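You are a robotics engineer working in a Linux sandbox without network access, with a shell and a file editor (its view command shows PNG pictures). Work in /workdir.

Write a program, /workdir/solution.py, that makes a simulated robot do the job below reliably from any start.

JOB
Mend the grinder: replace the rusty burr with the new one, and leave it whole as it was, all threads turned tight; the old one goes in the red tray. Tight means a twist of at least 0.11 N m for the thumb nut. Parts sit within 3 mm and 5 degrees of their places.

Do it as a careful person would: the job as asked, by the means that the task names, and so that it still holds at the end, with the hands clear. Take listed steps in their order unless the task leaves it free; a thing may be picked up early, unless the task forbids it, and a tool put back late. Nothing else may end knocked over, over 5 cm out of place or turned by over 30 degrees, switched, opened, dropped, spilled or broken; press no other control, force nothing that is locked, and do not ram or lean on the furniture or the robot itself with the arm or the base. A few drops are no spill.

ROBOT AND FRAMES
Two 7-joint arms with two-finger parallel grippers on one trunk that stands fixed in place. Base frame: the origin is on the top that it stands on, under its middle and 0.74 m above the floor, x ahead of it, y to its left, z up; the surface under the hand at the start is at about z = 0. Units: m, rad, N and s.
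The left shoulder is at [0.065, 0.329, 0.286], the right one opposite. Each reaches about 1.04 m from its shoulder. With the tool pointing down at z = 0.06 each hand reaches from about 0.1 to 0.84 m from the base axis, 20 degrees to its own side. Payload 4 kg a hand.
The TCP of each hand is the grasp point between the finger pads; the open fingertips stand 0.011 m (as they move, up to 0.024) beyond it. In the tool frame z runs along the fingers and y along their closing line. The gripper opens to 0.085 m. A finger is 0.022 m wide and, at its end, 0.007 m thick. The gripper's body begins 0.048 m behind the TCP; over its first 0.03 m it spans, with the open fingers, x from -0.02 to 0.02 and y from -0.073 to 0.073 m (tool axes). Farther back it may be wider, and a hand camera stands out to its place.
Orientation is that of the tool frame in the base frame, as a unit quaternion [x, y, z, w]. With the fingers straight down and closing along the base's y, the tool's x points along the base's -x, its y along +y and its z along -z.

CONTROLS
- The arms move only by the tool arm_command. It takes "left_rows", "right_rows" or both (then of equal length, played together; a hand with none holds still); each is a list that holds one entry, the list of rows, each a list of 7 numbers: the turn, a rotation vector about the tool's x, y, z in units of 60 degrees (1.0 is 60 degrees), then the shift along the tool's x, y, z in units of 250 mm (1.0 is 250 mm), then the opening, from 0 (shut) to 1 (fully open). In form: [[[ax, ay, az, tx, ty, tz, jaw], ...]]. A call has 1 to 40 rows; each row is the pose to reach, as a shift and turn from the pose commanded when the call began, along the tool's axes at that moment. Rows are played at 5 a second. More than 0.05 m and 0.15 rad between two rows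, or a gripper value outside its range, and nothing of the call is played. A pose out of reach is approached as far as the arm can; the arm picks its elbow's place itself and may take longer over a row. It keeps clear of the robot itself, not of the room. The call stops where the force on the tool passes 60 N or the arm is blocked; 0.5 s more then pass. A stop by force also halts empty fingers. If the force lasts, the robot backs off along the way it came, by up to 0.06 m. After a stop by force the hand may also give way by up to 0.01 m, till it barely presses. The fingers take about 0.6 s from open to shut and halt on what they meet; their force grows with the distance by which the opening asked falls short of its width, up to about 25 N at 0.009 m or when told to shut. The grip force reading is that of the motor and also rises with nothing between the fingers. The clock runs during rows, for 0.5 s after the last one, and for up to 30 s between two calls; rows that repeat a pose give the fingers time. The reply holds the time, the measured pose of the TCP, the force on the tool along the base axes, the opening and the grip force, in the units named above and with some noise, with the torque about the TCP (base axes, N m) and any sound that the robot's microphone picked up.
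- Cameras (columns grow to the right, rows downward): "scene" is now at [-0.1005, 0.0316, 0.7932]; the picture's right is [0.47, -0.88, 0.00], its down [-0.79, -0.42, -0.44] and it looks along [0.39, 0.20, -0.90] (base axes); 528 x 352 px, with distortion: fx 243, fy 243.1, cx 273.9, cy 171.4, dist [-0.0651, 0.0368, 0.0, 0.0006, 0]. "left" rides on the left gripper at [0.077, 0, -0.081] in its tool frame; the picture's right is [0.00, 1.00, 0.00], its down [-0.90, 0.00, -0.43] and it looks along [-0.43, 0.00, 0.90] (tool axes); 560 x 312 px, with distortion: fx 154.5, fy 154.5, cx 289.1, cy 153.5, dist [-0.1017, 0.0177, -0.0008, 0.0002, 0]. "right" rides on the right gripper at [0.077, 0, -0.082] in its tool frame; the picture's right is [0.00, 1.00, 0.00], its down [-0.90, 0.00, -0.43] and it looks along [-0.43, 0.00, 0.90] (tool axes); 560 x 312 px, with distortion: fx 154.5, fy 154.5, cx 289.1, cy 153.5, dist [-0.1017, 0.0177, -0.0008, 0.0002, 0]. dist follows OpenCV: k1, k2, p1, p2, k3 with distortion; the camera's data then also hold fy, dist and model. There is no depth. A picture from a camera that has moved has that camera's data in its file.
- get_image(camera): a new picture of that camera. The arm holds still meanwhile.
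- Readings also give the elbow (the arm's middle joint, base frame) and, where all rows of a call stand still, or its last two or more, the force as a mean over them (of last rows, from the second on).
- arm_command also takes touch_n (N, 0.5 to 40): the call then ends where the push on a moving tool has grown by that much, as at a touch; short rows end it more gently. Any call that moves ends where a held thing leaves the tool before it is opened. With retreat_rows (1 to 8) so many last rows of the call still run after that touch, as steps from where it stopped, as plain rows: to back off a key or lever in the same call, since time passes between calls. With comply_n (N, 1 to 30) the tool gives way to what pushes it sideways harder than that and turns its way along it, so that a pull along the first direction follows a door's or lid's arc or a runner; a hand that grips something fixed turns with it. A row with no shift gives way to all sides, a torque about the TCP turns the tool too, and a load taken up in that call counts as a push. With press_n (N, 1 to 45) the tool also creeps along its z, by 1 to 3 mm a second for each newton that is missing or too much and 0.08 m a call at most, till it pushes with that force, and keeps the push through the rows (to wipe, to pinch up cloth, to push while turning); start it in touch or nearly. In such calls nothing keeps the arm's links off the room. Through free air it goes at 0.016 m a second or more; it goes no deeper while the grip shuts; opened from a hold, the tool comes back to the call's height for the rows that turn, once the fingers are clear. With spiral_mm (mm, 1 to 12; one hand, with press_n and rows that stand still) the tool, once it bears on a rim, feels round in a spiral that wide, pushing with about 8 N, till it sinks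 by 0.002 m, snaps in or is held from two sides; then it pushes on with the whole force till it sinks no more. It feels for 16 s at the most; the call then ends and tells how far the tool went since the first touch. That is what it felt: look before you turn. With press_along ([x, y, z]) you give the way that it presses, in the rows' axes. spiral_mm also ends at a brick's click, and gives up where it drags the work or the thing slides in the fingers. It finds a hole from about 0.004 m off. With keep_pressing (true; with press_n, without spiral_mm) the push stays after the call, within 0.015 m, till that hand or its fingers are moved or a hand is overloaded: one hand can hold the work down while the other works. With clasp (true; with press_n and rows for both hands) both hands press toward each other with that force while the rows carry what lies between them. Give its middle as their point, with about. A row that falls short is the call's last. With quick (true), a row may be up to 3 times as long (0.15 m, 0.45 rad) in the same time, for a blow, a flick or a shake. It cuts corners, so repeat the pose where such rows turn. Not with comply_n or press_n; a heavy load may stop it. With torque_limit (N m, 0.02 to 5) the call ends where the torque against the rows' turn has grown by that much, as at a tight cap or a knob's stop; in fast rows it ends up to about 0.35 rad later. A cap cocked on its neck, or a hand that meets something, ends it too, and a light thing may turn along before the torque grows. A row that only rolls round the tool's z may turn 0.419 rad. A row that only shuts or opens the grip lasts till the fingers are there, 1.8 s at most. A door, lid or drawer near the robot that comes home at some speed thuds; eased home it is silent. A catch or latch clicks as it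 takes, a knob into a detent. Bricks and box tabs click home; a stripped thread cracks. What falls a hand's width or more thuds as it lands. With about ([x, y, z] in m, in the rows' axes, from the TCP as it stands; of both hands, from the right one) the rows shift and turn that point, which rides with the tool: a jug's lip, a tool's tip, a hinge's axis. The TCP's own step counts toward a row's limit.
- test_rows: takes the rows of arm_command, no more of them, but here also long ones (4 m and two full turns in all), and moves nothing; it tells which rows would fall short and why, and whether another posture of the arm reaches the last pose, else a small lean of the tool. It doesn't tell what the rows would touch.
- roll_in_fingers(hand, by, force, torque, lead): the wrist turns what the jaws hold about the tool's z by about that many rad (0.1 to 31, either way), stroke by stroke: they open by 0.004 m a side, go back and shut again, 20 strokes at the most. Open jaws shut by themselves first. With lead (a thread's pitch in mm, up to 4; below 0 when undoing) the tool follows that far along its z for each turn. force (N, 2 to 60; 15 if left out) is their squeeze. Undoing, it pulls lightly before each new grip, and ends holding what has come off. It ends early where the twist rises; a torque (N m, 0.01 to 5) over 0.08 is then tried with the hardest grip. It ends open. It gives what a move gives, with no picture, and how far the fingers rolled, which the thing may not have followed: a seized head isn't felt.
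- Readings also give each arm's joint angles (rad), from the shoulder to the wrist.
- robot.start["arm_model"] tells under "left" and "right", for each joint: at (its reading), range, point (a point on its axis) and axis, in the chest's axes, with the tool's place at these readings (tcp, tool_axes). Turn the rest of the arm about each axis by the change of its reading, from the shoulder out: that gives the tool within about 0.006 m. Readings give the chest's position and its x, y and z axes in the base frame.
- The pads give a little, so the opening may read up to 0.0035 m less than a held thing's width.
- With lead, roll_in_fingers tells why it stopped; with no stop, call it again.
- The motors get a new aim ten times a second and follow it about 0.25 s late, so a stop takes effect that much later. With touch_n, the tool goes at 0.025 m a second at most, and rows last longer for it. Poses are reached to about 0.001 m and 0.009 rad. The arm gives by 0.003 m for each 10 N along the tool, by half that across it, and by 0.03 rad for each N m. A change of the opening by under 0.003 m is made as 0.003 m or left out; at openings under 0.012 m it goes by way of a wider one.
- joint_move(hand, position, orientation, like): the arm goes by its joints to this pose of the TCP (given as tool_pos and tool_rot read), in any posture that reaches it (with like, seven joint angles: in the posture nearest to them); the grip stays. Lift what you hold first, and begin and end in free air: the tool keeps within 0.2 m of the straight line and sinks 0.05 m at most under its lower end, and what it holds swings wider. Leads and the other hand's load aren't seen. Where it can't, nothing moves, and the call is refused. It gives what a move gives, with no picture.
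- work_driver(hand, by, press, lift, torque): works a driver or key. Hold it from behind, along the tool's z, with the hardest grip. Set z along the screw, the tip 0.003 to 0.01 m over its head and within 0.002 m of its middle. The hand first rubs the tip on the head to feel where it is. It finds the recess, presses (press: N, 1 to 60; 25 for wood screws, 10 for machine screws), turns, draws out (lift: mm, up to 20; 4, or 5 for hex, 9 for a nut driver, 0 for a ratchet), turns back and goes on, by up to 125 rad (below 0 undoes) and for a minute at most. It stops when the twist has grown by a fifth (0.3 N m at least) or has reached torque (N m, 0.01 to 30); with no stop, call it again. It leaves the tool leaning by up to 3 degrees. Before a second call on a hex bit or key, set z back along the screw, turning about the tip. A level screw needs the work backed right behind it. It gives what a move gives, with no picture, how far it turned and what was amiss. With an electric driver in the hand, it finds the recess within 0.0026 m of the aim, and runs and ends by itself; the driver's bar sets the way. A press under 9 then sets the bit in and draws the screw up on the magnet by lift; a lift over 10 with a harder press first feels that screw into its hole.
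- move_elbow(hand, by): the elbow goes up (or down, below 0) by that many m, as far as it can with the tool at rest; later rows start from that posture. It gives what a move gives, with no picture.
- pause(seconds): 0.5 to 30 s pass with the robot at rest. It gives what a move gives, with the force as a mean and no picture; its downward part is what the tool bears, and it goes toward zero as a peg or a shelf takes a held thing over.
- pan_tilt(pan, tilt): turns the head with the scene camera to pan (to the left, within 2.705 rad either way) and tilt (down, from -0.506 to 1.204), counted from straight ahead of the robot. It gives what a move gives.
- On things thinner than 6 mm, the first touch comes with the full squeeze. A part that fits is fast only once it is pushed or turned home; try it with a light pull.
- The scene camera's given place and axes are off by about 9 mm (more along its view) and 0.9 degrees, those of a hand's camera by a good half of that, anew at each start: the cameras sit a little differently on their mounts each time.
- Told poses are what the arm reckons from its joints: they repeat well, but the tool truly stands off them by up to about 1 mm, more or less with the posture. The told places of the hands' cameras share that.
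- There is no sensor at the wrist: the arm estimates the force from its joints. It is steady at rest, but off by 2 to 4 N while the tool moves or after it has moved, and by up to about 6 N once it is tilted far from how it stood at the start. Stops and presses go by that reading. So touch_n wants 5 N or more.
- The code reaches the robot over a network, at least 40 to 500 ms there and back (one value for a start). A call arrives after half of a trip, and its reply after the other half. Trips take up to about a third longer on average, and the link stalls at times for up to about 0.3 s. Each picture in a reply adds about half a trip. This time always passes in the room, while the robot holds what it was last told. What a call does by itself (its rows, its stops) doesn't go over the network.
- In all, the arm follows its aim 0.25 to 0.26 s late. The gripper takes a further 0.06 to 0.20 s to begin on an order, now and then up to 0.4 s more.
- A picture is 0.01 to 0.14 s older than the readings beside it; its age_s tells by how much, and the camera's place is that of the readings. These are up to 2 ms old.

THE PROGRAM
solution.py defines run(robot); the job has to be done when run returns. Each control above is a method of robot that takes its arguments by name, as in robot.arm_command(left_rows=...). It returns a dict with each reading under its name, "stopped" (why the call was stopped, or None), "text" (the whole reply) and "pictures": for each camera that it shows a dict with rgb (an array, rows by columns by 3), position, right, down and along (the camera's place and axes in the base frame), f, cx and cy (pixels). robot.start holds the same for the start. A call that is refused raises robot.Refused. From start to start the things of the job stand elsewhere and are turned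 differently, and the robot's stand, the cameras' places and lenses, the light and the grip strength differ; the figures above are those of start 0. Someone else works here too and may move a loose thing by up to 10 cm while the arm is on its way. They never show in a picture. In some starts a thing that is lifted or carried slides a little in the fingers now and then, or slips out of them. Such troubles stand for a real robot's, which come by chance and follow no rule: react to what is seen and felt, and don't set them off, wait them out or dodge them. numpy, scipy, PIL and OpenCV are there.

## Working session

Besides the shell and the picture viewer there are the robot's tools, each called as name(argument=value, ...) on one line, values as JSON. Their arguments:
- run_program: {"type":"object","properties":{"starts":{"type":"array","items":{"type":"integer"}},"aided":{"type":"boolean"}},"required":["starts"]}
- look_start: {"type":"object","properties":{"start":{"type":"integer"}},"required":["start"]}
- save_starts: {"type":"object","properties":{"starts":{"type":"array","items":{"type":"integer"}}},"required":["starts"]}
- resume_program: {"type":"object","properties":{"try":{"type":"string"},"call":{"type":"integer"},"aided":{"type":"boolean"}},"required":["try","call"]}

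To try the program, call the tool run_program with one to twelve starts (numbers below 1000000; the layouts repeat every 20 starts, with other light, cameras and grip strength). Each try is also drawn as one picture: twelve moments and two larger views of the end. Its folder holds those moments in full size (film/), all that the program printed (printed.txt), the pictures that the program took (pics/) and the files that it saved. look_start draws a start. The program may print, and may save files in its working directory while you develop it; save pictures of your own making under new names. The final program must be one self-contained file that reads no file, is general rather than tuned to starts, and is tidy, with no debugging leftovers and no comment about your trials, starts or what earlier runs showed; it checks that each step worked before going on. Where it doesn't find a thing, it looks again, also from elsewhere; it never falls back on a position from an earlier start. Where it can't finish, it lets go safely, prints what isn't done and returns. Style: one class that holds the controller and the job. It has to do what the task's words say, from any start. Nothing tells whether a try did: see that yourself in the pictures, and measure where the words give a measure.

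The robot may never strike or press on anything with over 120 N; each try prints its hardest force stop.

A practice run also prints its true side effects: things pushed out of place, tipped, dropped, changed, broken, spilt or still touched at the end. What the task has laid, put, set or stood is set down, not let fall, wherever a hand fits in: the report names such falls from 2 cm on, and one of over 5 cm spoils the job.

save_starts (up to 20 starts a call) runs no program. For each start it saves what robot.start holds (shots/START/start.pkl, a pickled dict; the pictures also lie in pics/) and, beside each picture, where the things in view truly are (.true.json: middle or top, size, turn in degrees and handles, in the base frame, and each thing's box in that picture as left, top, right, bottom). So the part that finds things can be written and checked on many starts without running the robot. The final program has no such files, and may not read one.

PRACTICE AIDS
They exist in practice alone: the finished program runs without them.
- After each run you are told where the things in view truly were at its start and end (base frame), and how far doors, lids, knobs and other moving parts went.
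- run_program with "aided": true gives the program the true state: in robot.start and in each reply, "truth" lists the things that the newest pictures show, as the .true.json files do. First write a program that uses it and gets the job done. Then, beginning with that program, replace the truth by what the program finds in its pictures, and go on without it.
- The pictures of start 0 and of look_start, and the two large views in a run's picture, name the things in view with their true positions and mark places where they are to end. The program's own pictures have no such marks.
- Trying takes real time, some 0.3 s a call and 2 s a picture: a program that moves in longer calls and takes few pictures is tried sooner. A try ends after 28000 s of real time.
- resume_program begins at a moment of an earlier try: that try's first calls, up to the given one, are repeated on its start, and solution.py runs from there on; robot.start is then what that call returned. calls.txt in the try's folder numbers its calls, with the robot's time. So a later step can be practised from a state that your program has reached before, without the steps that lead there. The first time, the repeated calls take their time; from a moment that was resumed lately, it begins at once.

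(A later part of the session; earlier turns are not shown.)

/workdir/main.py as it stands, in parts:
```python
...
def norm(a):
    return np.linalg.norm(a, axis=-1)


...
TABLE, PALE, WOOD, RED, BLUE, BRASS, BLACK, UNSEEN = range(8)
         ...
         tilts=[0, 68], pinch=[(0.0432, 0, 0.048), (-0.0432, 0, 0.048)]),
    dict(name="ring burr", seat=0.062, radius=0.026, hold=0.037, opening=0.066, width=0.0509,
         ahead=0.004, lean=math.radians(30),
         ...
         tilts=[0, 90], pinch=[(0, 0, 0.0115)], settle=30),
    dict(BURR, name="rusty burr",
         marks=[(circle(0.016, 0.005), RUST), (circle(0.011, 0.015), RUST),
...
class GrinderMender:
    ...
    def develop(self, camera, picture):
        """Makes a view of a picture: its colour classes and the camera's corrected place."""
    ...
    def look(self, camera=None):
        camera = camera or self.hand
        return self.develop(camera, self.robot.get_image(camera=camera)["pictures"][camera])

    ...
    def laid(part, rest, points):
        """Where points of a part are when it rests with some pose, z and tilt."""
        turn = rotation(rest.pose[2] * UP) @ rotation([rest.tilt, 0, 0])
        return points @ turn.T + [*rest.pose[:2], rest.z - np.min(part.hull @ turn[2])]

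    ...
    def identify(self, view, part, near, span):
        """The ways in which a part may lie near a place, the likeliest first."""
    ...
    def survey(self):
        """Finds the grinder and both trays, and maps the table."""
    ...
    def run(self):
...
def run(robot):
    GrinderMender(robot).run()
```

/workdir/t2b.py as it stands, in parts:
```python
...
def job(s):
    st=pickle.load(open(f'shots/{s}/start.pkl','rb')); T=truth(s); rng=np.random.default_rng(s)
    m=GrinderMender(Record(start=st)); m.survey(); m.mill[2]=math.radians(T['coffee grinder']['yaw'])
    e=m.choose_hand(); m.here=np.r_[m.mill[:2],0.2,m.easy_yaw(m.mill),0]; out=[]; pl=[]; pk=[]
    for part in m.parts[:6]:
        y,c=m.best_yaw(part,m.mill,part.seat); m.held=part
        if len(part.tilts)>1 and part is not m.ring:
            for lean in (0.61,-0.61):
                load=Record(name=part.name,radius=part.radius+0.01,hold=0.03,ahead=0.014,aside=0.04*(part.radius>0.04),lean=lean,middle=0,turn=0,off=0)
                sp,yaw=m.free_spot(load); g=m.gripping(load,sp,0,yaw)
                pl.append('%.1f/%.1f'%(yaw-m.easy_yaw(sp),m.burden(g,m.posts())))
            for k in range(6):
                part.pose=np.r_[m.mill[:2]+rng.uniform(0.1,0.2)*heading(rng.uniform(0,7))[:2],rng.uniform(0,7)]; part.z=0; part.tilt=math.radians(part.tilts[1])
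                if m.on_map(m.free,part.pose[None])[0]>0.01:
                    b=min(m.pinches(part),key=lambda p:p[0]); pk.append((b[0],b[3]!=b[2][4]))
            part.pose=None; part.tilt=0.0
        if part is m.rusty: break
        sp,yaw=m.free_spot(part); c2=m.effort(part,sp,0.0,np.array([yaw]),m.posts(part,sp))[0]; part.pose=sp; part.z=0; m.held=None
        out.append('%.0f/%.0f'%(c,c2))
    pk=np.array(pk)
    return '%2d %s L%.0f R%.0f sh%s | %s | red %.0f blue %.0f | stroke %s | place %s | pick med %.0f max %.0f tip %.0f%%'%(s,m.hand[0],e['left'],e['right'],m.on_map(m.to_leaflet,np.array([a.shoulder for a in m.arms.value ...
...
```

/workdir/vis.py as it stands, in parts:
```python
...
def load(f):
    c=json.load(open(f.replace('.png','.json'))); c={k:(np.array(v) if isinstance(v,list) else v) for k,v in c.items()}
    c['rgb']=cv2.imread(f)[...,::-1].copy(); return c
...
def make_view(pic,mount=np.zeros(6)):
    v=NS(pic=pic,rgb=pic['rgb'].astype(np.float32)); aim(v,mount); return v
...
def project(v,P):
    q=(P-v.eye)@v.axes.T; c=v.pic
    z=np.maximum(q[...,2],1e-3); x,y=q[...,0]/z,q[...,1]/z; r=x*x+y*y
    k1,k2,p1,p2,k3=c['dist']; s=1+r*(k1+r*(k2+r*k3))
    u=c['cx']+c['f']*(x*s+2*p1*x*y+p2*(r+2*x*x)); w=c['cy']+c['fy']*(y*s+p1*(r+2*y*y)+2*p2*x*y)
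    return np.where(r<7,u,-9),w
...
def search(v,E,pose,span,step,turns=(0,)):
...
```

```bash
cd /workdir; for s in 5 10; do echo == $s; grep -E "IDENT crank|HUNT|< seize|> set_right|< take_upright|PART crank" runs/023_start$s/log.txt | sed -E 's/ +/ /g; s/\[ /[/g; s/ \]/]/g' | cut -c1-230 | head -40; done
```

```text
== 5
 54.8 < seize True
 54.8 < take_upright True
 180.2 HUNT thumb nut [0.316 -0.169 0.] 0.0 tilt 180 true ([0.314, -0.168, 0.01], 180)
 180.2 > set_right (thumb nut) 
 194.9 < seize True
 215.2 HUNT thumb nut [0.383 0.139 3.351] 0.0 tilt 90 true ([0.38, 0.148, 0.014], 90)
 215.2 > set_right (thumb nut) 
 232.6 < seize True
 252.1 HUNT thumb nut [0.541 0.425 0.] 0.0 tilt 0 true ([0.541, 0.424, 0.01], 0)
 265.4 < seize False
 266.4 < take_upright False
 266.4 > set_right (thumb nut) 
 285.8 < seize False
 295.2 HUNT thumb nut [0.464 0.446 0.] 0.0 tilt 0 true ([0.463, 0.445, 0.01], 0)
 306.9 < seize True
 306.9 < take_upright True
 330.3 < seize True
 330.3 < take_upright True
 339.7 IDENT crank near [0.502 0.364] 0.32 [0.345 0.353 5.027] z0.000 t74 ; 0.32 [0.343 0.356 5.079] z0.004 t74 ; 0.29 [0.331 0.355 5.027] z0.000 t0 TRUE ([0.266, 0.23, 0.011], 170, -89.0, [-0.015, 0.038])
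 355.3 IDENT crank near [0.676 0.464] TRUE ([0.266, 0.23, 0.011], 170, -89.0, [-0.015, 0.038])
 358.1 IDENT crank near [0.502 0.564] 0.24 [0.313 0.816 3.403] z0.000 t0 ; 0.24 [0.316 0.805 3.508] z0.000 t74 ; 0.23 [0.263 0.773 0.209] z0.000 t-74 TRUE ([0.266, 0.23, 0.011], 170, -89.0, [-0.015, 0.038])
 367.2 IDENT crank near [0.329 0.464] 0.37 [0.135 0.506 3.089] z0.000 t74 ; 0.34 [-0.028 0.499 0.052] z0.000 t-74 ; 0.33 [0.227 0.356 0.367] z0.004 t74 TRUE ([0.266, 0.23, 0.011], 170, -89.0, [-0.015, 0.038])
 391.1 IDENT crank near [0.053 0.533 0.018] 0.41 [0.039 0.514 3.089] z0.000 t0 ; 0.36 [0.043 0.506 3.246] z0.000 t74 ; 0.35 [-0.037 0.5 0.052] z0.000 t-74 TRUE ([0.266, 0.23, 0.011], 170, -89.0, [-0.015, 0.038])
 406.2 IDENT crank near [0.329 0.264] 0.42 [0.261 0.276 4.817] z0.000 t0 ; 0.41 [0.267 0.191 1.571] z0.004 t0 ; 0.38 [0.259 0.276 4.66] z0.000 t-74 TRUE ([0.266, 0.23, 0.011], 170, -89.0, [-0.015, 0.038])
 433.1 IDENT crank near [0.27 0.192 0.024] 0.39 [0.266 0.277 4.712] z0.000 t0 ; 0.21 [0.272 0.185 2.147] z0.000 t0 ; 0.20 [0.268 0.275 4.922] z0.000 t74 TRUE ([0.266, 0.23, 0.011], 170, -89.0, [-0.015, 0.038])
 445.7 IDENT crank near [0.267 0.275 0.028] 0.41 [0.264 0.277 4.765] z0.000 t0 ; 0.27 [0.259 0.276 4.66] z0.000 t-74 ; 0.24 [0.262 0.182 1.466] z0.004 t0 TRUE ([0.266, 0.23, 0.011], 170, -89.0, [-0.015, 0.038])
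 458.3 IDENT crank near [0.502 0.164] 0.51 [0.253 0.274 4.66] z0.000 t-74 ; 0.40 [0.515 0.146 4.451] z0.000 t-74 ; 0.40 [0.258 0.273 4.869] z0.000 t0 TRUE ([0.266, 0.23, 0.011], 170, -89.0, [-0.015, 0.038])
 482.0 IDENT crank near [0.516 0.059 0.018] 0.27 [0.498 0.003 1.204] z0.000 t0 ; 0.26 [0.509 0.122 4.555] z0.000 t-74 ; 0.26 [0.477 0.016 1.1] z0.000 t74 TRUE ([0.266, 0.23, 0.011], 170, -89.0, [-0.015, 0.038])
 499.2 IDENT crank near [0.676 0.264] TRUE ([0.266, 0.23, 0.011], 170, -89.0, [-0.015, 0.038])
 499.2 IDENT crank near [0.502 0.364] 0.57 [0.251 0.275 4.869] z0.000 t74 ; 0.47 [0.106 0.048 0.419] z0.062 t74 ; 0.46 [0.249 0.274 4.66] z0.000 t0 TRUE ([0.266, 0.23, 0.011], 170, -89.0, [-0.015, 0.038])
 523.6 IDENT crank near [0.192 0.061 0.08] 0.34 [0.203 0. 0.785] z0.000 t0 ; 0.28 [0.175 0.066 0.314] z0.000 t74 ; 0.27 [0.204 0.002 0.576] z0.000 t-74 TRUE ([0.266, 0.23, 0.011], 170, -89.0, [-0.015, 0.038])
 555.0 IDENT crank near [0.17 0.06 0.14] 0.42 [0.315 0.012 2.356] z0.000 t0 ; 0.38 [0.314 0.014 2.147] z0.000 t-74 ; 0.37 [0.172 0.063 0.367] z0.000 t74 TRUE ([0.266, 0.23, 0.011], 170, -89.0, [-0.015, 0.038])
 555.0 HUNT crank [0.315 0.012 2.356] 0.0 tilt 0 true ([0.266, 0.23, 0.011], 170)
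 597.3 PART crank None [0.174 -0.099 0.3928] err mm [-52.7 -312.7] tilt 170 deg 111.5
 597.3 < take_upright False
 597.3 > set_right (crank) 
 613.5 < seize False
 617.7 IDENT crank near [0.213 -0.083] 0.41 [0.233 -0.074 0.471] z0.000 t-74 ; 0.40 [0.272 0.064 5.236] z0.000 t74 ; 0.37 [0.185 -0.009 5.812] z0.122 t0 TRUE ([0.266, 0.23, 0.011], 170, -89.0, [-0.015, 0.038])
 651.1 IDENT crank near [0.297 -0.015 0.018] 0.43 [0.191 -0.125 0.838] z0.000 t0 ; 0.38 [0.267 0.073 5.184] z0.062 t74 ; 0.37 [0.271 0.05 5.236] z0.000 t74 TRUE ([0.266, 0.23, 0.011], 170, -89.0, [-0.015, 0.038])
 683.9 IDENT crank near [0.26 -0.047 0.146] 0.38 [0.27 0.063 5.236] z0.000 t74 ; 0.35 [0.268 0.057 5.079] z0.000 t0 ; 0.32 [0.238 -0.045 2.985] z0.000 t0 TRUE ([0.266, 0.23, 0.011], 170, -89.0, [-0.015, 0.038])
== 10
 65.1 < seize True
 65.1 < take_upright True
 209.2 HUNT thumb nut [0.201 -0.152 0.] 0.0 tilt 0 true ([0.201, -0.153, 0.01], 0)
 221.0 < seize True
 221.0 < take_upright True
 245.9 < seize True
 245.9 < take_upright True
 255.6 IDENT crank near [0.385 0.15] 0.68 [0.35 0.2 3.089] z0.000 t-74 ; 0.57 [0.349 0.195 3.299] z0.000 t0 ; 0.48 [0.352 0.189 3.508] z0.000 t74 TRUE ([0.307, 0.185, 0.01], 147, -179.0, [-0.021, 0.041])
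 279.4 IDENT crank near [0.265 0.181 0.018] 0.58 [0.35 0.2 3.142] z0.000 t-74 ; 0.51 [0.35 0.194 3.299] z0.000 t0 ; 0.44 [0.352 0.189 3.508] z0.000 t74 TRUE ([0.307, 0.185, 0.01], 147, -179.0, [-0.021, 0.041])
 279.4 HUNT crank [0.35 0.2 3.142] 0.0 tilt -74 true ([0.307, 0.185, 0.01], 147)
 279.4 > set_right (crank) 
 319.6 < seize True
 339.2 IDENT crank near [0.38 0.11] 0.57 [0.425 0.098 2.409] z0.000 t-74 ; 0.43 [0.42 0.092 2.566] z0.000 t0 ; 0.43 [0.417 0.087 2.775] z0.000 t74 TRUE ([0.381, 0.112, 0.014], 74, 137.0, [-0.006, 0.034])
 361.0 IDENT crank near [0.347 0.137 0.018] 0.54 [0.425 0.097 2.356] z0.000 t-74 ; 0.37 [0.421 0.093 2.566] z0.000 t0 ; 0.35 [0.417 0.089 2.723] z0.000 t74 TRUE ([0.381, 0.112, 0.014], 74, 137.0, [-0.006, 0.034])
 369.3 IDENT crank near [0.553 0.21] 0.50 [0.427 0.096 2.356] z0.000 t-74 ; 0.41 [0.519 -0.03 1.833] z0.000 t74 ; 0.40 [0.395 0.338 4.922] z0.004 t74 TRUE ([0.381, 0.112, 0.014], 74, 137.0, [-0.006, 0.034])
 390.6 IDENT crank near [0.519 0.057 0.018] 0.49 [0.491 0.139 4.765] z0.000 t-74 ; 0.46 [0.407 -0.142 1.204] z0.000 t-74 ; 0.42 [0.347 -0.011 5.969] z0.000 t74 TRUE ([0.381, 0.112, 0.014], 74, 137.0, [-0.006, 0.034])
 410.3 IDENT crank near [0.389 0.251 0.022] 0.53 [0.423 0.094 2.356] z0.000 t-74 ; 0.46 [0.415 0.092 2.461] z0.000 t0 ; 0.39 [0.418 0.088 2.775] z0.000 t74 TRUE ([0.381, 0.112, 0.014], 74, 137.0, [-0.006, 0.034])
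 442.6 IDENT crank near [0.38 0.31] 0.54 [0.425 0.097 2.356] z0.000 t-74 ; 0.39 [0.42 0.09 2.775] z0.000 t74 ; 0.39 [0.418 0.098 2.513] z0.000 t0 TRUE ([0.381, 0.112, 0.014], 74, 137.0, [-0.006, 0.034])
 473.7 IDENT crank near [0.207 0.21] 0.65 [0.422 0.097 2.356] z0.000 t-74 ; 0.43 [0.415 0.088 2.723] z0.000 t74 ; 0.39 [0.413 0.095 2.566] z0.000 t0 TRUE ([0.381, 0.112, 0.014], 74, 137.0, [-0.006, 0.034])
 505.3 IDENT crank near [0.207 0.01] 0.35 [-0.062 -0.317 1.466] z0.000 t0 ; 0.34 [-0.059 -0.277 1.518] z0.000 t0 ; 0.33 [-0.045 -0.283 1.466] z0.000 t-74 TRUE ([0.381, 0.112, 0.014], 74, 137.0, [-0.006, 0.034])
 531.2 IDENT crank near [0.38 -0.09] 0.62 [0.425 0.094 2.356] z0.000 t-74 ; 0.48 [0.423 0.096 2.67] z0.000 t0 ; 0.45 [0.419 0.088 2.827] z0.000 t74 TRUE ([0.381, 0.112, 0.014], 74, 137.0, [-0.006, 0.034])
 564.4 IDENT crank near [0.315 -0.007 0.018] 0.33 [0.321 -0.096 0.995] z0.000 t0 ; 0.31 [0.275 -0.074 1.204] z0.000 t74 ; 0.30 [0.311 -0.088 0.524] z0.000 t-74 TRUE ([0.381, 0.112, 0.014], 74, 137.0, [-0.006, 0.034])
 598.3 IDENT crank near [0.421 -0.057 0.024] 0.37 [0.472 -0.099 2.513] z0.000 t0 ; 0.36 [0.35 -0.221 2.094] z0.000 t0 ; 0.34 [0.339 -0.091 0.157] z0.000 t-74 TRUE ([0.381, 0.112, 0.014], 74, 137.0, [-0.006, 0.034])
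 633.0 IDENT crank near [0.373 -0.167 0.018] 0.27 [0.323 -0.096 5.969] z0.000 t0 ; 0.27 [0.3 -0.15 5.864] z0.000 t-74 ; 0.27 [0.268 -0.036 5.236] z0.000 t74 TRUE ([0.381, 0.112, 0.014], 74, 137.0, [-0.006, 0.034])
 660.5 IDENT crank near [0.553 0.01] 0.48 [0.428 0.098 2.409] z0.000 t-74 ; 0.47 [0.513 -0.018 1.78] z0.000 t74 ; 0.46 [0.491 0.147 4.765] z0.000 t-74 TRUE ([0.381, 0.112, 0.014], 74, 137.0, [-0.006, 0.034])
 660.5 IDENT crank near [0.38 0.11] 0.61 [0.433 0.111 2.356] z0.000 t-74 ; 0.48 [0.323 -0.152 5.917] z0.000 t-74 ; 0.47 [0.236 -0.074 1.1] z0.062 t74 TRUE ([0.381, 0.112, 0.014], 74, 137.0, [-0.006, 0.034])
 706.7 IDENT crank near [0.41 -0.16 0.018] 0.34 [0.245 -0.101 6.074] z0.000 t74 ; 0.33 [0.23 -0.101 5.917] z0.000 t0 ; 0.29 [0.265 -0.094 5.655] z0.000 t0 TRUE ([0.381, 0.112, 0.014], 74, 137.0, [-0.006, 0.034])
 740.6 IDENT crank near [0.295 -0.009 0.08] 0.33 [0.348 -0.177 2.775] z0.000 t74 ; 0.31 [0.294 -0.035 4.294] z0.000 t-74 ; 0.31 [0.316 -0.106 0.628] z0.000 t-74 TRUE ([0.381, 0.112, 0.014], 74, 137.0, [-0.006, 0.034])
 776.4 IDENT crank near [0.387 -0.03 0.024] 0.31 [0.337 -0.027 5.917] z0.062 t0 ; 0.31 [0.297 -0.005 5.864] z0.000 t0 ; 0.29 [0.332 -0.034 5.707] z0.062 t-74 TRUE ([0.381, 0.112, 0.014], 74, 137.0, [-0.006, 0.034])
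 776.4 HUNT crank [0.425 0.097 2.356] 0.0 tilt -74 true ([0.381, 0.112, 0.014], 74)
 776.4 > set_right (crank) 
 820.9 < seize True
 842.4 IDENT crank near [0.38 0.11] 0.80 [0.415 0.09 2.566] z0.000 t0 ; 0.53 [0.414 0.085 2.775] z0.000 t74 ; 0.51 [0.418 0.092 2.304] z0.000 t-74 TRUE ([0.381, 0.112, 0.017], 0, 146.0, [0.0, 0.034])
 865.6 IDENT crank near [0.345 0.136 0.024] 0.84 [0.414 0.088 2.513] z0.000 t0 ; 0.50 [0.42 0.093 2.356] z0.000 t-74 ; 0.49 [0.412 0.084 2.723] z0.000 t74 TRUE ([0.381, 0.112, 0.017], 0, 146.0, [0.0, 0.034])
 865.6 HUNT crank [0.414 0.088 2.513] 0.0 tilt 0 true ([0.381, 0.112, 0.017], 0)
 873.5 PART crank 2.5391022892279542 [0.4155 0.0896 2.5391] err mm [-0.5 1.7] tilt 0 deg -0.5
 885.2 < seize True
 885.2 < take_upright True
 910.1 < seize True
 910.1 < take_upright True
```

```bash
cd /workdir; for s in 3 7; do echo == $s; grep -E "IDENT (new|crank)|HUNT (new|crank)|look [0-9]" runs/023_start$s/log.txt | grep -B1 -E "IDENT|HUNT" | grep -v '^--' | sed -E 's/ +/ /g; s/\[ /[/g; s/ \]/]/g; s/joints.*//' | cut -c1-200 | (if [ $s = 3 ]; then grep -B1 -E "new" | head -24; else head -12; fi); done; head -c 600 runs/023_start3/calls.txt
```

```text
== 3
 605.4 look 43 right here [0.6086 -0.1781 0.2606 4.3042 0.] 
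 605.4 IDENT new burr near [0.635 -0.118] 0.62 [0.564 -0.018 0.367] z0.000 t109 ; 0.49 [0.592 -0.029 4.555] z0.000 t109 ; 0.43 [0.576 -0.046 0.] z0.000 t0 TRUE ([0.572, -0.035, 0.014], 109, -108.0, [-
 611.6 look 44 right here [0.5423 -0.0894 0.1099 4.2806 0.] 
 611.6 IDENT new burr near [0.574 -0.043 0.011] 0.42 [0.565 -0.016 0.314] z0.000 t109 ; 0.24 [0.574 -0.046 0.] z0.000 t0 ; 0.17 [0.498 0.001 1.257] z0.000 t109 TRUE ([0.572, -0.035, 0.014], 109, -108.
 618.6 look 45 right here [0.3195 -0.0088 0.1098 4.2726 0.] 
 618.6 IDENT new burr near [0.344 0.063 0.011] 0.20 [0.369 -0.048 3.194] z0.000 t109 ; 0.12 [0.352 0.041 0.419] z0.062 t109 ; 0.10 [0.362 -0.014 0.] z0.000 t0 TRUE ([0.572, -0.035, 0.014], 109, -108.0
 624.8 look 46 right here [0.6517 -0.1244 0.2599 3.7437 0.5] 
 624.8 IDENT new burr near [0.808 -0.018] 0.48 [0.532 0.212 5.393] z0.000 t109 ; 0.41 [0.67 0.163 4.503] z0.000 t109 ; 0.39 [0.535 0.212 5.812] z0.000 t109 TRUE ([0.572, -0.035, 0.014], 109, -108.0, [
 634.0 look 47 right here [0.4087 0.1468 0.1109 3.6047 0.5] 
 634.0 IDENT new burr near [0.511 0.195 0.011] 0.48 [0.571 0.205 0.576] z0.000 t109 ; 0.38 [0.563 0.211 6.021] z0.000 t109 ; 0.34 [0.583 0.285 0.419] z0.000 t109 TRUE ([0.572, -0.035, 0.014], 109, -10
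 641.0 look 48 right here [0.536 0.1295 0.1097 3.4418 0.5] 
 641.0 IDENT new burr near [0.643 0.169 0.011] 0.39 [0.563 0.209 0.052] z0.000 t109 ; 0.37 [0.658 0.193 6.074] z0.000 t109 ; 0.37 [0.586 0.189 0.] z0.000 t0 TRUE ([0.572, -0.035, 0.014], 109, -108.0, 
 648.1 look 49 right here [0.4608 0.0025 0.2596 3.5708 0.5] 
 648.1 IDENT new burr near [0.635 0.082] 0.43 [0.566 0.207 0.] z0.000 t109 ; 0.41 [0.365 0.242 0.785] z0.000 t109 ; 0.38 [0.519 0.161 2.723] z0.000 t109 TRUE ([0.572, -0.035, 0.014], 109, -108.0, [-0.
 654.5 look 50 right here [0.4511 0.1435 0.1105 3.5488 0.5] 
 654.5 IDENT new burr near [0.566 0.179 0.011] 0.46 [0.574 0.207 0.052] z0.000 t109 ; 0.43 [0.574 0.208 5.917] z0.000 t109 ; 0.38 [0.539 0.199 4.922] z0.000 t109 TRUE ([0.572, -0.035, 0.014], 109, -10
 665.4 look 51 right here [0.2639 0.1761 0.1103 3.6064 0.5] 
 665.4 IDENT new burr near [0.385 0.223 0.011] 0.45 [0.379 0.246 0.157] z0.000 t109 ; 0.38 [0.35 0.252 6.021] z0.000 t109 ; 0.31 [0.445 0.185 2.723] z0.000 t109 TRUE ([0.572, -0.035, 0.014], 109, -108
 672.8 look 52 right here [0.3984 -0.0344 0.2602 3.412 0.] 
 672.8 IDENT new burr near [0.461 -0.018] 0.41 [0.356 0.245 5.864] z0.000 t109 ; 0.41 [0.432 0.013 0.] z0.062 t0 ; 0.41 [0.36 0.243 0.524] z0.000 t109 TRUE ([0.572, -0.035, 0.014], 109, -108.0, [-0.01
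 681.0 look 53 right here [0.24 0.1715 0.1098 3.6409 0.5] 
 681.0 IDENT new burr near [0.344 0.22 0.011] 0.45 [0.38 0.246 0.052] z0.000 t109 ; 0.41 [0.355 0.247 5.76] z0.000 t109 ; 0.32 [0.379 0.262 2.775] z0.000 t109 TRUE ([0.572, -0.035, 0.014], 109, -108.0
 688.2 look 54 right here [0.3715 -0.0092 0.1722 3.4954 0.] 
 688.2 IDENT new burr near [0.432 0.013 0.091] 0.35 [0.455 -0.02 3.77] z0.062 t109 ; 0.34 [0.438 0.006 0.] z0.062 t0 ; 0.23 [0.374 -0.063 3.403] z0.000 t109 TRUE ([0.572, -0.035, 0.014], 109, -108.0, 
== 7
 229.3 look 13 left here [0.6202 0.3109 0.26 3.3239 0.] 
 229.3 IDENT crank near [0.685 0.322] 0.66 [0.774 0.177 3.142] z0.000 t74 ; 0.65 [0.774 0.179 3.142] z0.004 t74 ; 0.54 [0.773 0.191 2.985] z0.004 t0 TRUE ([0.732, 0.199, 0.014], 74, -172.0, [-0.006, 0
 257.6 look 14 left here [0.6785 0.1552 0.1109 3.7329 0.] 
 257.6 IDENT crank near [0.69 0.2 0.018] 0.55 [0.777 0.188 3.351] z0.000 t74 ; 0.52 [0.777 0.187 3.299] z0.004 t74 ; 0.42 [0.776 0.192 3.089] z0.000 t0 TRUE ([0.732, 0.199, 0.014], 74, -172.0, [-0.006
 268.7 look 15 left here [0.5775 0.2961 0.2145 3.8599 0.5] 
 268.7 IDENT crank near [0.665 0.416 0.018] 0.36 [0.65 0.397 3.194] z0.000 t74 ; 0.32 [0.658 0.396 -0.052] z0.000 t-74 ; 0.30 [0.649 0.415 3.194] z0.000 t0 TRUE ([0.732, 0.199, 0.014], 74, -172.0, [-0
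 288.4 look 16 left here [0.6926 0.3285 0.2591 3.6534 0.5] 
 288.4 IDENT crank near [0.858 0.422] 0.40 [0.766 0.398 -0.052] z0.000 t-74 ; 0.37 [0.765 0.398 3.194] z0.000 t74 ; 0.34 [0.964 0.193 1.623] z0.000 t0 TRUE ([0.732, 0.199, 0.014], 74, -172.0, [-0.006,
 304.9 look 17 left here [0.732 0.2577 0.2158 4.2456 0.5] 
 304.9 IDENT crank near [0.851 0.417 0.018] 0.40 [0.794 0.41 0.] z0.000 t0 ; 0.39 [0.794 0.394 -0.052] z0.000 t-74 ; 0.28 [0.964 0.392 3.142] z0.000 t74 TRUE ([0.732, 0.199, 0.014], 74, -172.0, [-0.00
 323.1 look 18 left here [0.5967 0.3521 0.2598 4.2375 0.5] 
 323.1 IDENT crank near [0.685 0.522] 0.38 [0.643 0.4 -0.052] z0.000 t-74 ; 0.35 [0.812 0.393 3.089] z0.000 t74 ; 0.34 [0.677 0.394 3.089] z0.000 t74 TRUE ([0.732, 0.199, 0.014], 74, -172.0, [-0.006, 
1 5.5 s joint_move
2 8.5 s joint_move
3 8.7 s get_image
4 10.9 s arm_command
5 11.1 s get_image
6 15.9 s arm_command
7 16.1 s get_image
8 20.5 s arm_command
9 20.7 s get_image
10 28.5 s arm_command
11 29.9 s arm_command
12 30.1 s get_image
13 34.2 s arm_command
14 34.4 s get_image
15 36.7 s arm_command
16 37.0 s get_image
17 38.9 s arm_command
18 40.2 s arm_command
19 42.4 s arm_command
20 43.5 s arm_command
21 44.4 s arm_command
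22 45.7 s arm_command
23 46.6 s arm_command
24 48.3 s arm_command
25 49.6 s arm_command
26 50.7 s arm_command
27 53.4 s arm_command
28 54.7 s arm_command
29 59.2 s ar
```

```bash
cd /workdir; cat mont.py crop.py; ls runs/023_start3/pics | sed -n '1,6p;125,135p'; python3 - <<'E'
import glob
for s in (3,5,10,1):
    print(s,len(glob.glob(f'runs/023_start{s}/pics/*.png')))
E
grep -E "IDENT hopper|look [0-9]" runs/023_start1/log.txt | grep -B1 IDENT | sed -E 's/ +/ /g; s/\[ /[/g; s/ \]/]/g; s/joints.*//' | cut -c1-220 | head -8;  grep -E "IDENT crank|look [0-9]" runs/023_start5/log.txt | grep -B1 IDENT | sed -E 's/ +/ /g; s/\[ /[/g; s/ \]/]/g; s/joints.*//' | cut -c1-100 | sed -n 11,16p;  grep -E "IDENT crank|look [0-9]" runs/023_start10/log.txt | grep -B1 IDENT | sed -E 's/ +/ /g; s/\[ /[/g; s/ \]/]/g; s/joints.*//' | cut -c1-100 | head -12
```

```text
import sys,cv2,numpy as np
# mont.py out cols scale rot files...
out,cols,sc,rot=sys.argv[1],int(sys.argv[2]),float(sys.argv[3]),int(sys.argv[4])
ims=[]
for f in sys.argv[5:]:
    im=cv2.imread(f)
    if rot: im=im[::-1,::-1].copy()
    im=cv2.resize(im,None,fx=sc,fy=sc,interpolation=cv2.INTER_CUBIC)
    cv2.putText(im,'/'.join(f.split('/')[-3:]).replace('/pics','').replace('.png',''),(4,14),0,0.45,(0,255,255),1)
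    ims.append(im)
H=max(i.shape[0] for i in ims);W=max(i.shape[1] for i in ims)
rows=-(-len(ims)//cols)
M=np.zeros((rows*H,cols*W,3),np.uint8)
for k,i in enumerate(ims): M[(k//cols)*H:(k//cols)*H+i.shape[0],(k%cols)*W:(k%cols)*W+i.shape[1]]=i
cv2.imwrite(out,M)
import sys,cv2,numpy as np
# crop.py out cols scale  file:cx:cy:w:h ...  (rotated 180)
out,cols,sc=sys.argv[1],int(sys.argv[2]),float(sys.argv[3])
ims=[]
for a in sys.argv[4:]:
    f,*r=a.split(':'); cx,cy,w,h=map(int,r) if r else (289,170,240,200)
    im=cv2.imread(f); im=cv2.copyMakeBorder(im,300,300,300,300,cv2.BORDER_CONSTANT)
    im=im[300+cy-h//2:300+cy+h//2,300+cx-w//2:300+cx+w//2][::-1,::-1]
    im=(255*(im/255.)**0.7).astype(np.uint8)
    im=cv2.resize(im,None,fx=sc,fy=sc,interpolation=cv2.INTER_CUBIC)
    cv2.putText(im,f.split('/')[-1],(4,14),0,0.5,(0,255,255),1)
    ims.append(im)
H=max(i.shape[0] for i in ims);W=max(i.shape[1] for i in ims)
M=np.zeros((-(-len(ims)//cols)*H,cols*W,3),np.uint8)
for k,i in enumerate(ims): M[(k//cols)*H:(k//cols)*H+i.shape[0],(k%cols)*W:(k%cols)*W+i.shape[1]]=i
cv2.imwrite(out,M)
000_left.json
000_left.png
000_right.json
000_right.png
000_scene.json
000_scene.png
358_right.json
358_right.png
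360_right.json
360_right.png
362_right.json
362_right.png
364_scene.json
364_scene.png
366_right.json
366_right.png
368_right.json
3 72
5 44
10 62
1 108
 438.8 look 25 left here [0.2894 0.2692 0.2602 2.1102 0.] 
 438.8 IDENT hopper near [0.323 0.213] 0.58 [0.185 0.19 1.257] z0.000 t68 ; 0.53 [0.214 0.18 0.] z0.000 t0 ; 0.29 [0.395 0.414 1.937] z0.000 t68 TRUE ([0.199, 0.184, 0.023], 180, 121.0, [0.0, 0.045])
 443.0 look 26 left here [0.2148 0.2483 0.2152 1.3079 0.] 
 443.0 IDENT hopper near [0.211 0.181 0.039] 0.43 [0.226 0.186 4.765] z0.000 t68 ; 0.39 [0.194 0.182 0.] z0.000 t0 TRUE ([0.199, 0.184, 0.023], 180, 121.0, [0.0, 0.045])
 449.4 look 27 left here [0.435 0.2904 0.2597 3.4985 0.] 
 449.4 IDENT hopper near [0.496 0.313] 0.34 [0.304 0.434 0.] z0.000 t0 ; 0.33 [0.28 0.415 2.042] z0.000 t68 ; 0.30 [0.396 0.414 2.094] z0.000 t68 TRUE ([0.199, 0.184, 0.023], 180, 121.0, [0.0, 0.045])
 456.2 look 28 left here [0.2731 0.2295 0.2606 4.4477 0.5] 
 456.2 IDENT hopper near [0.323 0.413] 0.36 [0.116 0.413 1.99] z0.000 t68 ; 0.32 [0.143 0.43 0.] z0.000 t0 ; 0.20 [0.426 0.457 2.566] z0.000 t68 TRUE ([0.199, 0.184, 0.023], 180, 121.0, [0.0, 0.045])
 406.2 look 25 left here [0.281 0.2197 0.2601 3.8806 0.] 
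 406.2 IDENT crank near [0.329 0.264] 0.42 [0.261 0.276 4.817] z0.000 t0 ; 0.41 [0.267 0.191 1.571] 
 433.1 look 26 left here [0.2637 0.1685 0.11 4.6814 0.] 
 433.1 IDENT crank near [0.27 0.192 0.024] 0.39 [0.266 0.277 4.712] z0.000 t0 ; 0.21 [0.272 0.185 2.
 445.7 look 27 left here [0.2516 0.1699 0.1142 4.4828 0.] 
 445.7 IDENT crank near [0.267 0.275 0.028] 0.41 [0.264 0.277 4.765] z0.000 t0 ; 0.27 [0.259 0.276 4
 255.6 look 13 left here [0.3559 0.2078 0.2602 2.0211 0.] 
 255.6 IDENT crank near [0.385 0.15] 0.68 [0.35 0.2 3.089] z0.000 t-74 ; 0.57 [0.349 0.195 3.299] z0
 279.4 look 14 left here [0.2687 0.2413 0.2147 2.2002 0.] 
 279.4 IDENT crank near [0.265 0.181 0.018] 0.58 [0.35 0.2 3.142] z0.000 t-74 ; 0.51 [0.35 0.194 3.2
 339.2 look 15 left here [0.3838 0.1753 0.2596 1.5267 0.] 
 339.2 IDENT crank near [0.38 0.11] 0.57 [0.425 0.098 2.409] z0.000 t-74 ; 0.43 [0.42 0.092 2.566] z
 361.0 look 16 left here [0.3591 0.1761 0.1097 1.9435 0.] 
 361.0 IDENT crank near [0.347 0.137 0.018] 0.54 [0.425 0.097 2.356] z0.000 t-74 ; 0.37 [0.421 0.093
 369.3 look 17 left here [0.5031 0.2493 0.2603 2.4925 0.] 
 369.3 IDENT crank near [0.553 0.21] 0.50 [0.427 0.096 2.356] z0.000 t-74 ; 0.41 [0.519 -0.03 1.833]
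 390.6 look 18 left here [0.4667 0.0512 0.2146 2.5329 0.] 
 390.6 IDENT crank near [0.519 0.057 0.018] 0.49 [0.491 0.139 4.765] z0.000 t-74 ; 0.46 [0.407 -0.14
```

```bash
cd /workdir; cat > mk23.py <<'E'
import re,glob,pickle,ast,sys,numpy as np
out=[]
for d in sorted(glob.glob('runs/02[23]_start*')):
    pics=[f for f in sorted(glob.glob(d+'/pics/*.png'),key=lambda f:int(f.split('/')[-1].split('_')[0])) if not f.split('/')[-1].startswith('000')]
    calls={int(l.split()[0]):l.split()[-1] for l in open(d+'/calls.txt') if l.split()[0].isdigit()}
    pics=[f for f in pics if calls.get(int(f.split('/')[-1].split('_')[0]))=='get_image']
    mount=None;mill=None;look=None
    arr=lambda s:np.array([float(x) for x in s.split()])
    for l in open(d+'/log.txt'):
        if ' mount [' in l: mount=arr(l.split('[')[1].split(']')[0])
        elif ' MILL [' in l: mill=arr(l.split('[')[1].split(']')[0])
        elif re.search(r' look \d+ ',l):
            m=re.search(r' look (\d+) (\w+) here \[(.*?)\]',l); look=(int(m[1]),m[2],arr(m[3]))
        elif ' IDENT ' in l and 'TRUE (' in l:
            name=re.search(r'IDENT (.*?) near',l)[1]; near=arr(l.split('[')[1].split(']')[0]); t=ast.literal_eval(l.split('TRUE ')[1])
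            out.append(dict(run=d,f=pics[look[0]-1],cam=look[1],here=look[2],name=name,near=near,close=len(near)==3,centre=np.array(t[0]),tilt=t[1],yaw=t[2],mount=mount,mill=mill,t=float(l.split()[0]),line=l))
pickle.dump(out,open('id23.pkl','wb')); print(len(out))
E
python3 mk23.py; cat > sh23.py <<'E'
import pickle,sys,numpy as np,cv2
from vis import load,make_view,project
D=pickle.load(open('id23.pkl','rb'))
def tile(o,w=70,sc=3):
    p=load(o['f']); v=make_view(p,o['mount'] if o['cam']!='scene' else np.zeros(6)); u,r=project(v,o['centre'])
    im=cv2.getRectSubPix(cv2.imread(o['f']),(2*w,2*w),(float(u),float(r)))
    im=(255*(im/255.)**0.8).astype(np.uint8); im=cv2.resize(im,None,fx=sc,fy=sc,interpolation=cv2.INTER_CUBIC)
    cv2.putText(im,'%s %s t%s'%(o['f'][5:].replace('/pics','').replace('start','')[:-4],o['name'][:6],o['tilt']),(3,12),0,0.42,(0,255,255),1); return im
def sheet(S,out,cols=4,**k):
    T=[tile(o,**k) for o in S]
    while len(T)%cols: T.append(0*T[0])
    cv2.imwrite(out,np.vstack([np.hstack(T[i:i+cols]) for i in range(0,len(T),cols)]))
if __name__=='__main__':
    pick=lambda run,t:[o for o in D if o['run'].endswith(run) and abs(o['t']-t)<0.06][0]
    sheet([pick('023_start3',611.6),pick('023_start5',433.1),pick('023_start5',406.2),pick('023_start10',279.4),pick('023_start10',361.0),pick('023_start7',257.6),pick('023_start1',443.0),pick('023_start1',438.8)],'s.png',w=60)
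E
python3 sh23.py
```

```text
Traceback (most recent call last):
  File "/workdir/mk23.py", line 16, in <module>
    out.append(dict(run=d,f=pics[look[0]-1],cam=look[1],here=look[2],name=name,near=near,close=len(near)==3,centre=np.array(t[0]),tilt=t[1],yaw=t[2],mount=mount,mill=mill,t=float(l.split()[0]),line=l))
                            ~~~~^^^^^^^^^^^
IndexError: list index out of range
Traceback (most recent call last):
  File "/workdir/sh23.py", line 3, in <module>
    D=pickle.load(open('id23.pkl','rb'))
                  ~~~~^^^^^^^^^^^^^^^^^
FileNotFoundError: [Errno 2] No such file or directory: 'id23.pkl'
```

View /workdir/s.png

```text
The path /workdir/s.png does not exist. Please provide a valid path.
```

```bash
cd /workdir; for d in runs/02[23]_start*; do echo $d $(grep -c get_image $d/calls.txt) $(grep -cE ' look [0-9]+ ' $d/log.txt) $(ls $d/pics/*.png | wc -l); done; grep get_image runs/023_start5/calls.txt | head -20 | tr '\n' ';'; ls runs/023_start5/pics/*.png | head -50 | xargs -n1 basename | tr '\n' ' '
```

```text
runs/022_start0 38 38 41
runs/022_start11 38 38 41
runs/022_start12 20 20 23
runs/022_start13 41 41 44
runs/022_start14 38 38 41
runs/022_start16 38 38 41
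runs/022_start17 41 41 44
runs/022_start18 41 41 44
runs/022_start19 40 40 43
runs/022_start3 39 39 42
runs/022_start8 20 20 23
runs/022_start9 44 44 47
runs/023_start0 47 47 50
runs/023_start1 105 105 108
runs/023_start10 59 59 62
runs/023_start12 38 38 41
runs/023_start15 58 58 61
runs/023_start2 57 57 60
runs/023_start3 69 69 72
runs/023_start4 71 71 74
runs/023_start5 41 41 44
runs/023_start6 55 55 58
runs/023_start7 68 68 71
runs/023_start8 57 57 60
4 11.7 s get_image;7 20.1 s get_image;9 24.9 s get_image;11 30.3 s get_image;13 33.2 s get_image;15 37.6 s get_image;17 41.0 s get_image;88 173.4 s get_image;90 180.3 s get_image;103 212.8 s get_image;105 215.3 s get_image;118 249.4 s get_image;120 252.2 s get_image;122 257.2 s get_image;138 291.4 s get_image;140 295.3 s get_image;142 300.1 s get_image;148 311.9 s get_image;155 322.1 s get_image;166 339.8 s get_image;000_left.png 000_right.png 000_scene.png 005_left.png 009_left.png 012_left.png 015_left.png 017_left.png 020_left.png 022_left.png 112_left.png 115_left.png 130_left.png 133_left.png 148_left.png 150_left.png 153_left.png 171_left.png 173_left.png 175_left.png 182_left.png 190_left.png 202_left.png 204_left.png 207_left.png 209_left.png 212_left.png 214_left.png 217_left.png 219_left.png 222_left.png 224_left.png 227_left.png 229_scene.png 231_left.png 234_left.png 237_left.png 241_left.png 249_left.png 252_left.png 254_left.png 257_left.png 259_left.png 262_left.png 
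```

```bash
cd /workdir; sed -i '/calls=/d; /calls.get/d' mk23.py; python3 mk23.py; python3 sh23.py
```

```text
475
```

View /workdir/s.png

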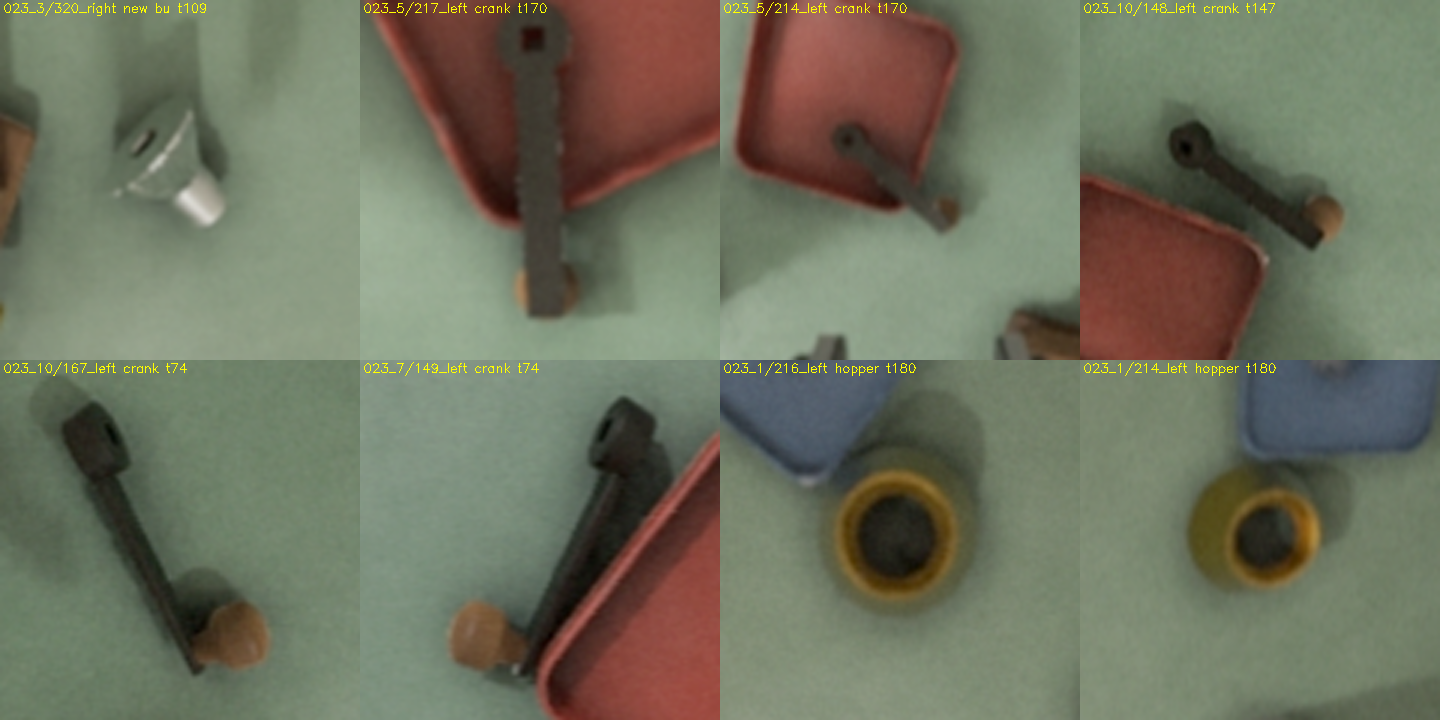

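```bash
cd /workdir; cp main.py main_v4.py; cat > m3.py <<'E'
from main import *
import pickle,sys,time,functools,re
from vis import load
from multiprocessing import Pool
cv2.setNumThreads(1)
class M(GrinderMender):
    def without_robot(self,view):
        if getattr(self,'ready',0):
            k=view.kinds.copy()
            if view.camera!='scene': k[int(view.picture['cy'])+15:]=UNSEEN
            return k
        return super().without_robot(view)
@functools.cache
def setup(s):
    m=M(Record(start=pickle.load(open(f'shots/{s}/start.pkl','rb')))); m.survey(); m.ready=1
    return m
ORDER=["thumb nut","crank","cover","hopper","ring burr","rusty burr","new burr"]
def job(o):
    m=setup(int(o['run'].split('start')[1])); m.mill=o['mill']
    if o['cam']!='scene': m.mounts[o['cam']]=o['mount']
    for p in m.parts: p.pose=None; p.tilt=0.0
    view=m.develop(o['cam'],load(o['f'])); part=[p for p in m.parts if p.name==o['name']][0]; c=o['centre']
    if ORDER.index(o['name'])>=2: m.cover.pose=np.array([9.,9,0]); m.cover.tilt=None
    t0=time.process_time()
    R=m.identify(view,part,o['near'],0.06+part.radius if o['close'] else 0.3); dt=time.process_time()-t0
    out=[]
    for r in R:
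        err=1000*norm(m.laid(part,r,np.array([part.middle,0,np.ptp(part.hull[:,2])/2]))[:2]-c[:2])
        out.append((float(r.score),round(math.degrees(r.tilt)),r.z,float(err),r.centre,r.pose))
    return dict(o,rests=out,dt=dt)
def show(o):
    good=[r for r in o['rests'] if r[3]<30]; bad=[r for r in o['rests'] if r[3]>=30]
    return '%-22s %6.1f %-10s %s d%3.0f t%3d | '%(o['f'][5:].replace('/pics','').replace('start','')[:-4],o['t'],o['name'],'near' if o['close'] else 'far ',100*norm(o['near'][:2]-o['centre'][:2]),o['tilt'])+' '.join('%.2f t%d e%.0f;'%(r[0],r[1],r[3]) for r in good[:3])+(' | false %.2f t%d'%bad[0][:2] if bad else '')+' %.1fs'%o['dt']
if __name__=='__main__':
    D=pickle.load(open('id23.pkl','rb')); S=[o for o in D if eval(sys.argv[1])]
    with Pool(2) as p: res=p.map(job,S,1)
    if len(sys.argv)>2: pickle.dump(res,open(sys.argv[2],'wb'))
    else:
        for o in res: print(show(o))
E
cat > pr.py <<'E'
import cProfile,pstats,pickle,m3
D=pickle.load(open('id23.pkl','rb')); o=[o for o in D if o['run'].endswith('023_start10') and abs(o['t']-361)<0.1][0]
m3.setup(10)
cProfile.run('r=m3.job(o)','p.out'); pstats.Stats('p.out').sort_stats('tottime').print_stats(14); print(m3.show(r))
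E
python3 pr.py | cut -c1-150 | tail -22
```

```text
   Ordered by: internal time
   List reduced from 220 to 14 due to restriction <14>

   ncalls  tottime  percall  cumtime  percall filename:lineno(function)
      666    2.940    0.004    2.940    0.004 {matchTemplate}
     3607    0.129    0.000    0.129    0.000 {method 'reduce' of 'numpy.ufunc' objects}
      111    0.110    0.001    3.631    0.033 /workdir/main.py:402(compare)
        1    0.078    0.078    0.179    0.179 /workdir/main.py:216(develop)
      666    0.050    0.000    3.045    0.005 /workdir/main.py:423(overlap)
      556    0.045    0.000    0.051    0.000 /workdir/main.py:241(project)
      666    0.033    0.000    0.033    0.000 {getRectSubPix}
      223    0.029    0.000    0.056    0.000 /workdir/main.py:445(slope)
      333    0.020    0.000    1.039    0.003 /workdir/main.py:428(<genexpr>)
     1121    0.019    0.000    0.019    0.000 /workdir/main.py:37(rotation)
      333    0.018    0.000    0.018    0.000 {dilate}
      558    0.018    0.000    0.043    0.000 /workdir/main.py:378(laid)
      446    0.015    0.000    0.015    0.000 {Sobel}


023_10/167_left         361.0 crank      near d  4 t 74 | 0.54 t-74 e4; 0.37 t74 e7; 0.36 t0 e7; 3.7s
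```

```bash
cd /workdir; cat > ov.py <<'E'
import pickle,sys,m3
from main import *
from vis import load
D=pickle.load(open('id23.pkl','rb'))
def pick(run,t): return [o for o in D if o['run'].endswith(run) and abs(o['t']-t)<0.06][0]
def overlay(o,w=60,sc=4,k=0):
    r=m3.job(o); m=m3.setup(int(o['run'].split('start')[1])); part=[p for p in m.parts if p.name==o['name']][0]
    view=m.develop(o['cam'],load(o['f'])); row,col=np.round(m.project(view,o['centre'][None])[:,0])
    im=cv2.getRectSubPix(cv2.imread(o['f']),(2*w+1,2*w+1),(col,row)); im=(255*(im/255.)**0.7).astype(np.uint8); im=cv2.resize(im,None,fx=sc,fy=sc,interpolation=cv2.INTER_CUBIC)
    good=[x for x in r['rests'] if x[3]<30]
    if good:
        g=good[k]; rest=Record(pose=g[5],z=g[2],tilt=math.radians(g[1]))
        for solid in (m.solids(part,rest.tilt) if hasattr(m,'solids') else part.solids):
            for piece in solid[1:]:
                px=m.project(view,m.laid(part,rest,piece)).T[:,::-1]
                cv2.polylines(im,[cv2.convexHull(np.int32((px-[col-w,row-w]+0.5)*sc))],True,(255,255,0),1)
    print(m3.show(r)); return im
if __name__=='__main__':
    T=[overlay(pick(a.split(':')[0],float(a.split(':')[1]))) for a in sys.argv[1:]]
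    while len(T)%3: T.append(0*T[0])
    cv2.imwrite('s.png',np.vstack([np.hstack(T[i:i+3]) for i in range(0,len(T),3)]))
E
python3 ov.py 023_start10:361 023_start7:257.6 023_start10:865.6 023_start3:611.6 023_start10:279.4 023_start8:820.3
```

```text
023_10/167_left         361.0 crank      near d  4 t 74 | 0.54 t-74 e4; 0.37 t74 e7; 0.36 t0 e7; 3.6s
023_7/149_left          257.6 crank      near d  4 t 74 | 0.54 t74 e4; 0.52 t74 e4; 0.42 t0 e13; 7.3s
023_10/224_left         865.6 crank      near d  4 t  0 | 0.84 t0 e2; 0.50 t-74 e5; 0.49 t74 e4; 3.4s
023_3/320_right         611.6 new burr   near d  1 t109 | 0.41 t109 e1; 0.24 t0 e11; | false 0.13 t109 1.2s
023_10/148_left         279.4 crank      near d  4 t147 | 0.58 t-74 e1; 0.50 t0 e2; 0.45 t74 e4; | false 0.24 t74 23.0s
023_8/358_left          820.3 hopper     near d  0 t 68 | 0.64 t68 e6; 0.34 t0 e9; 1.0s
```

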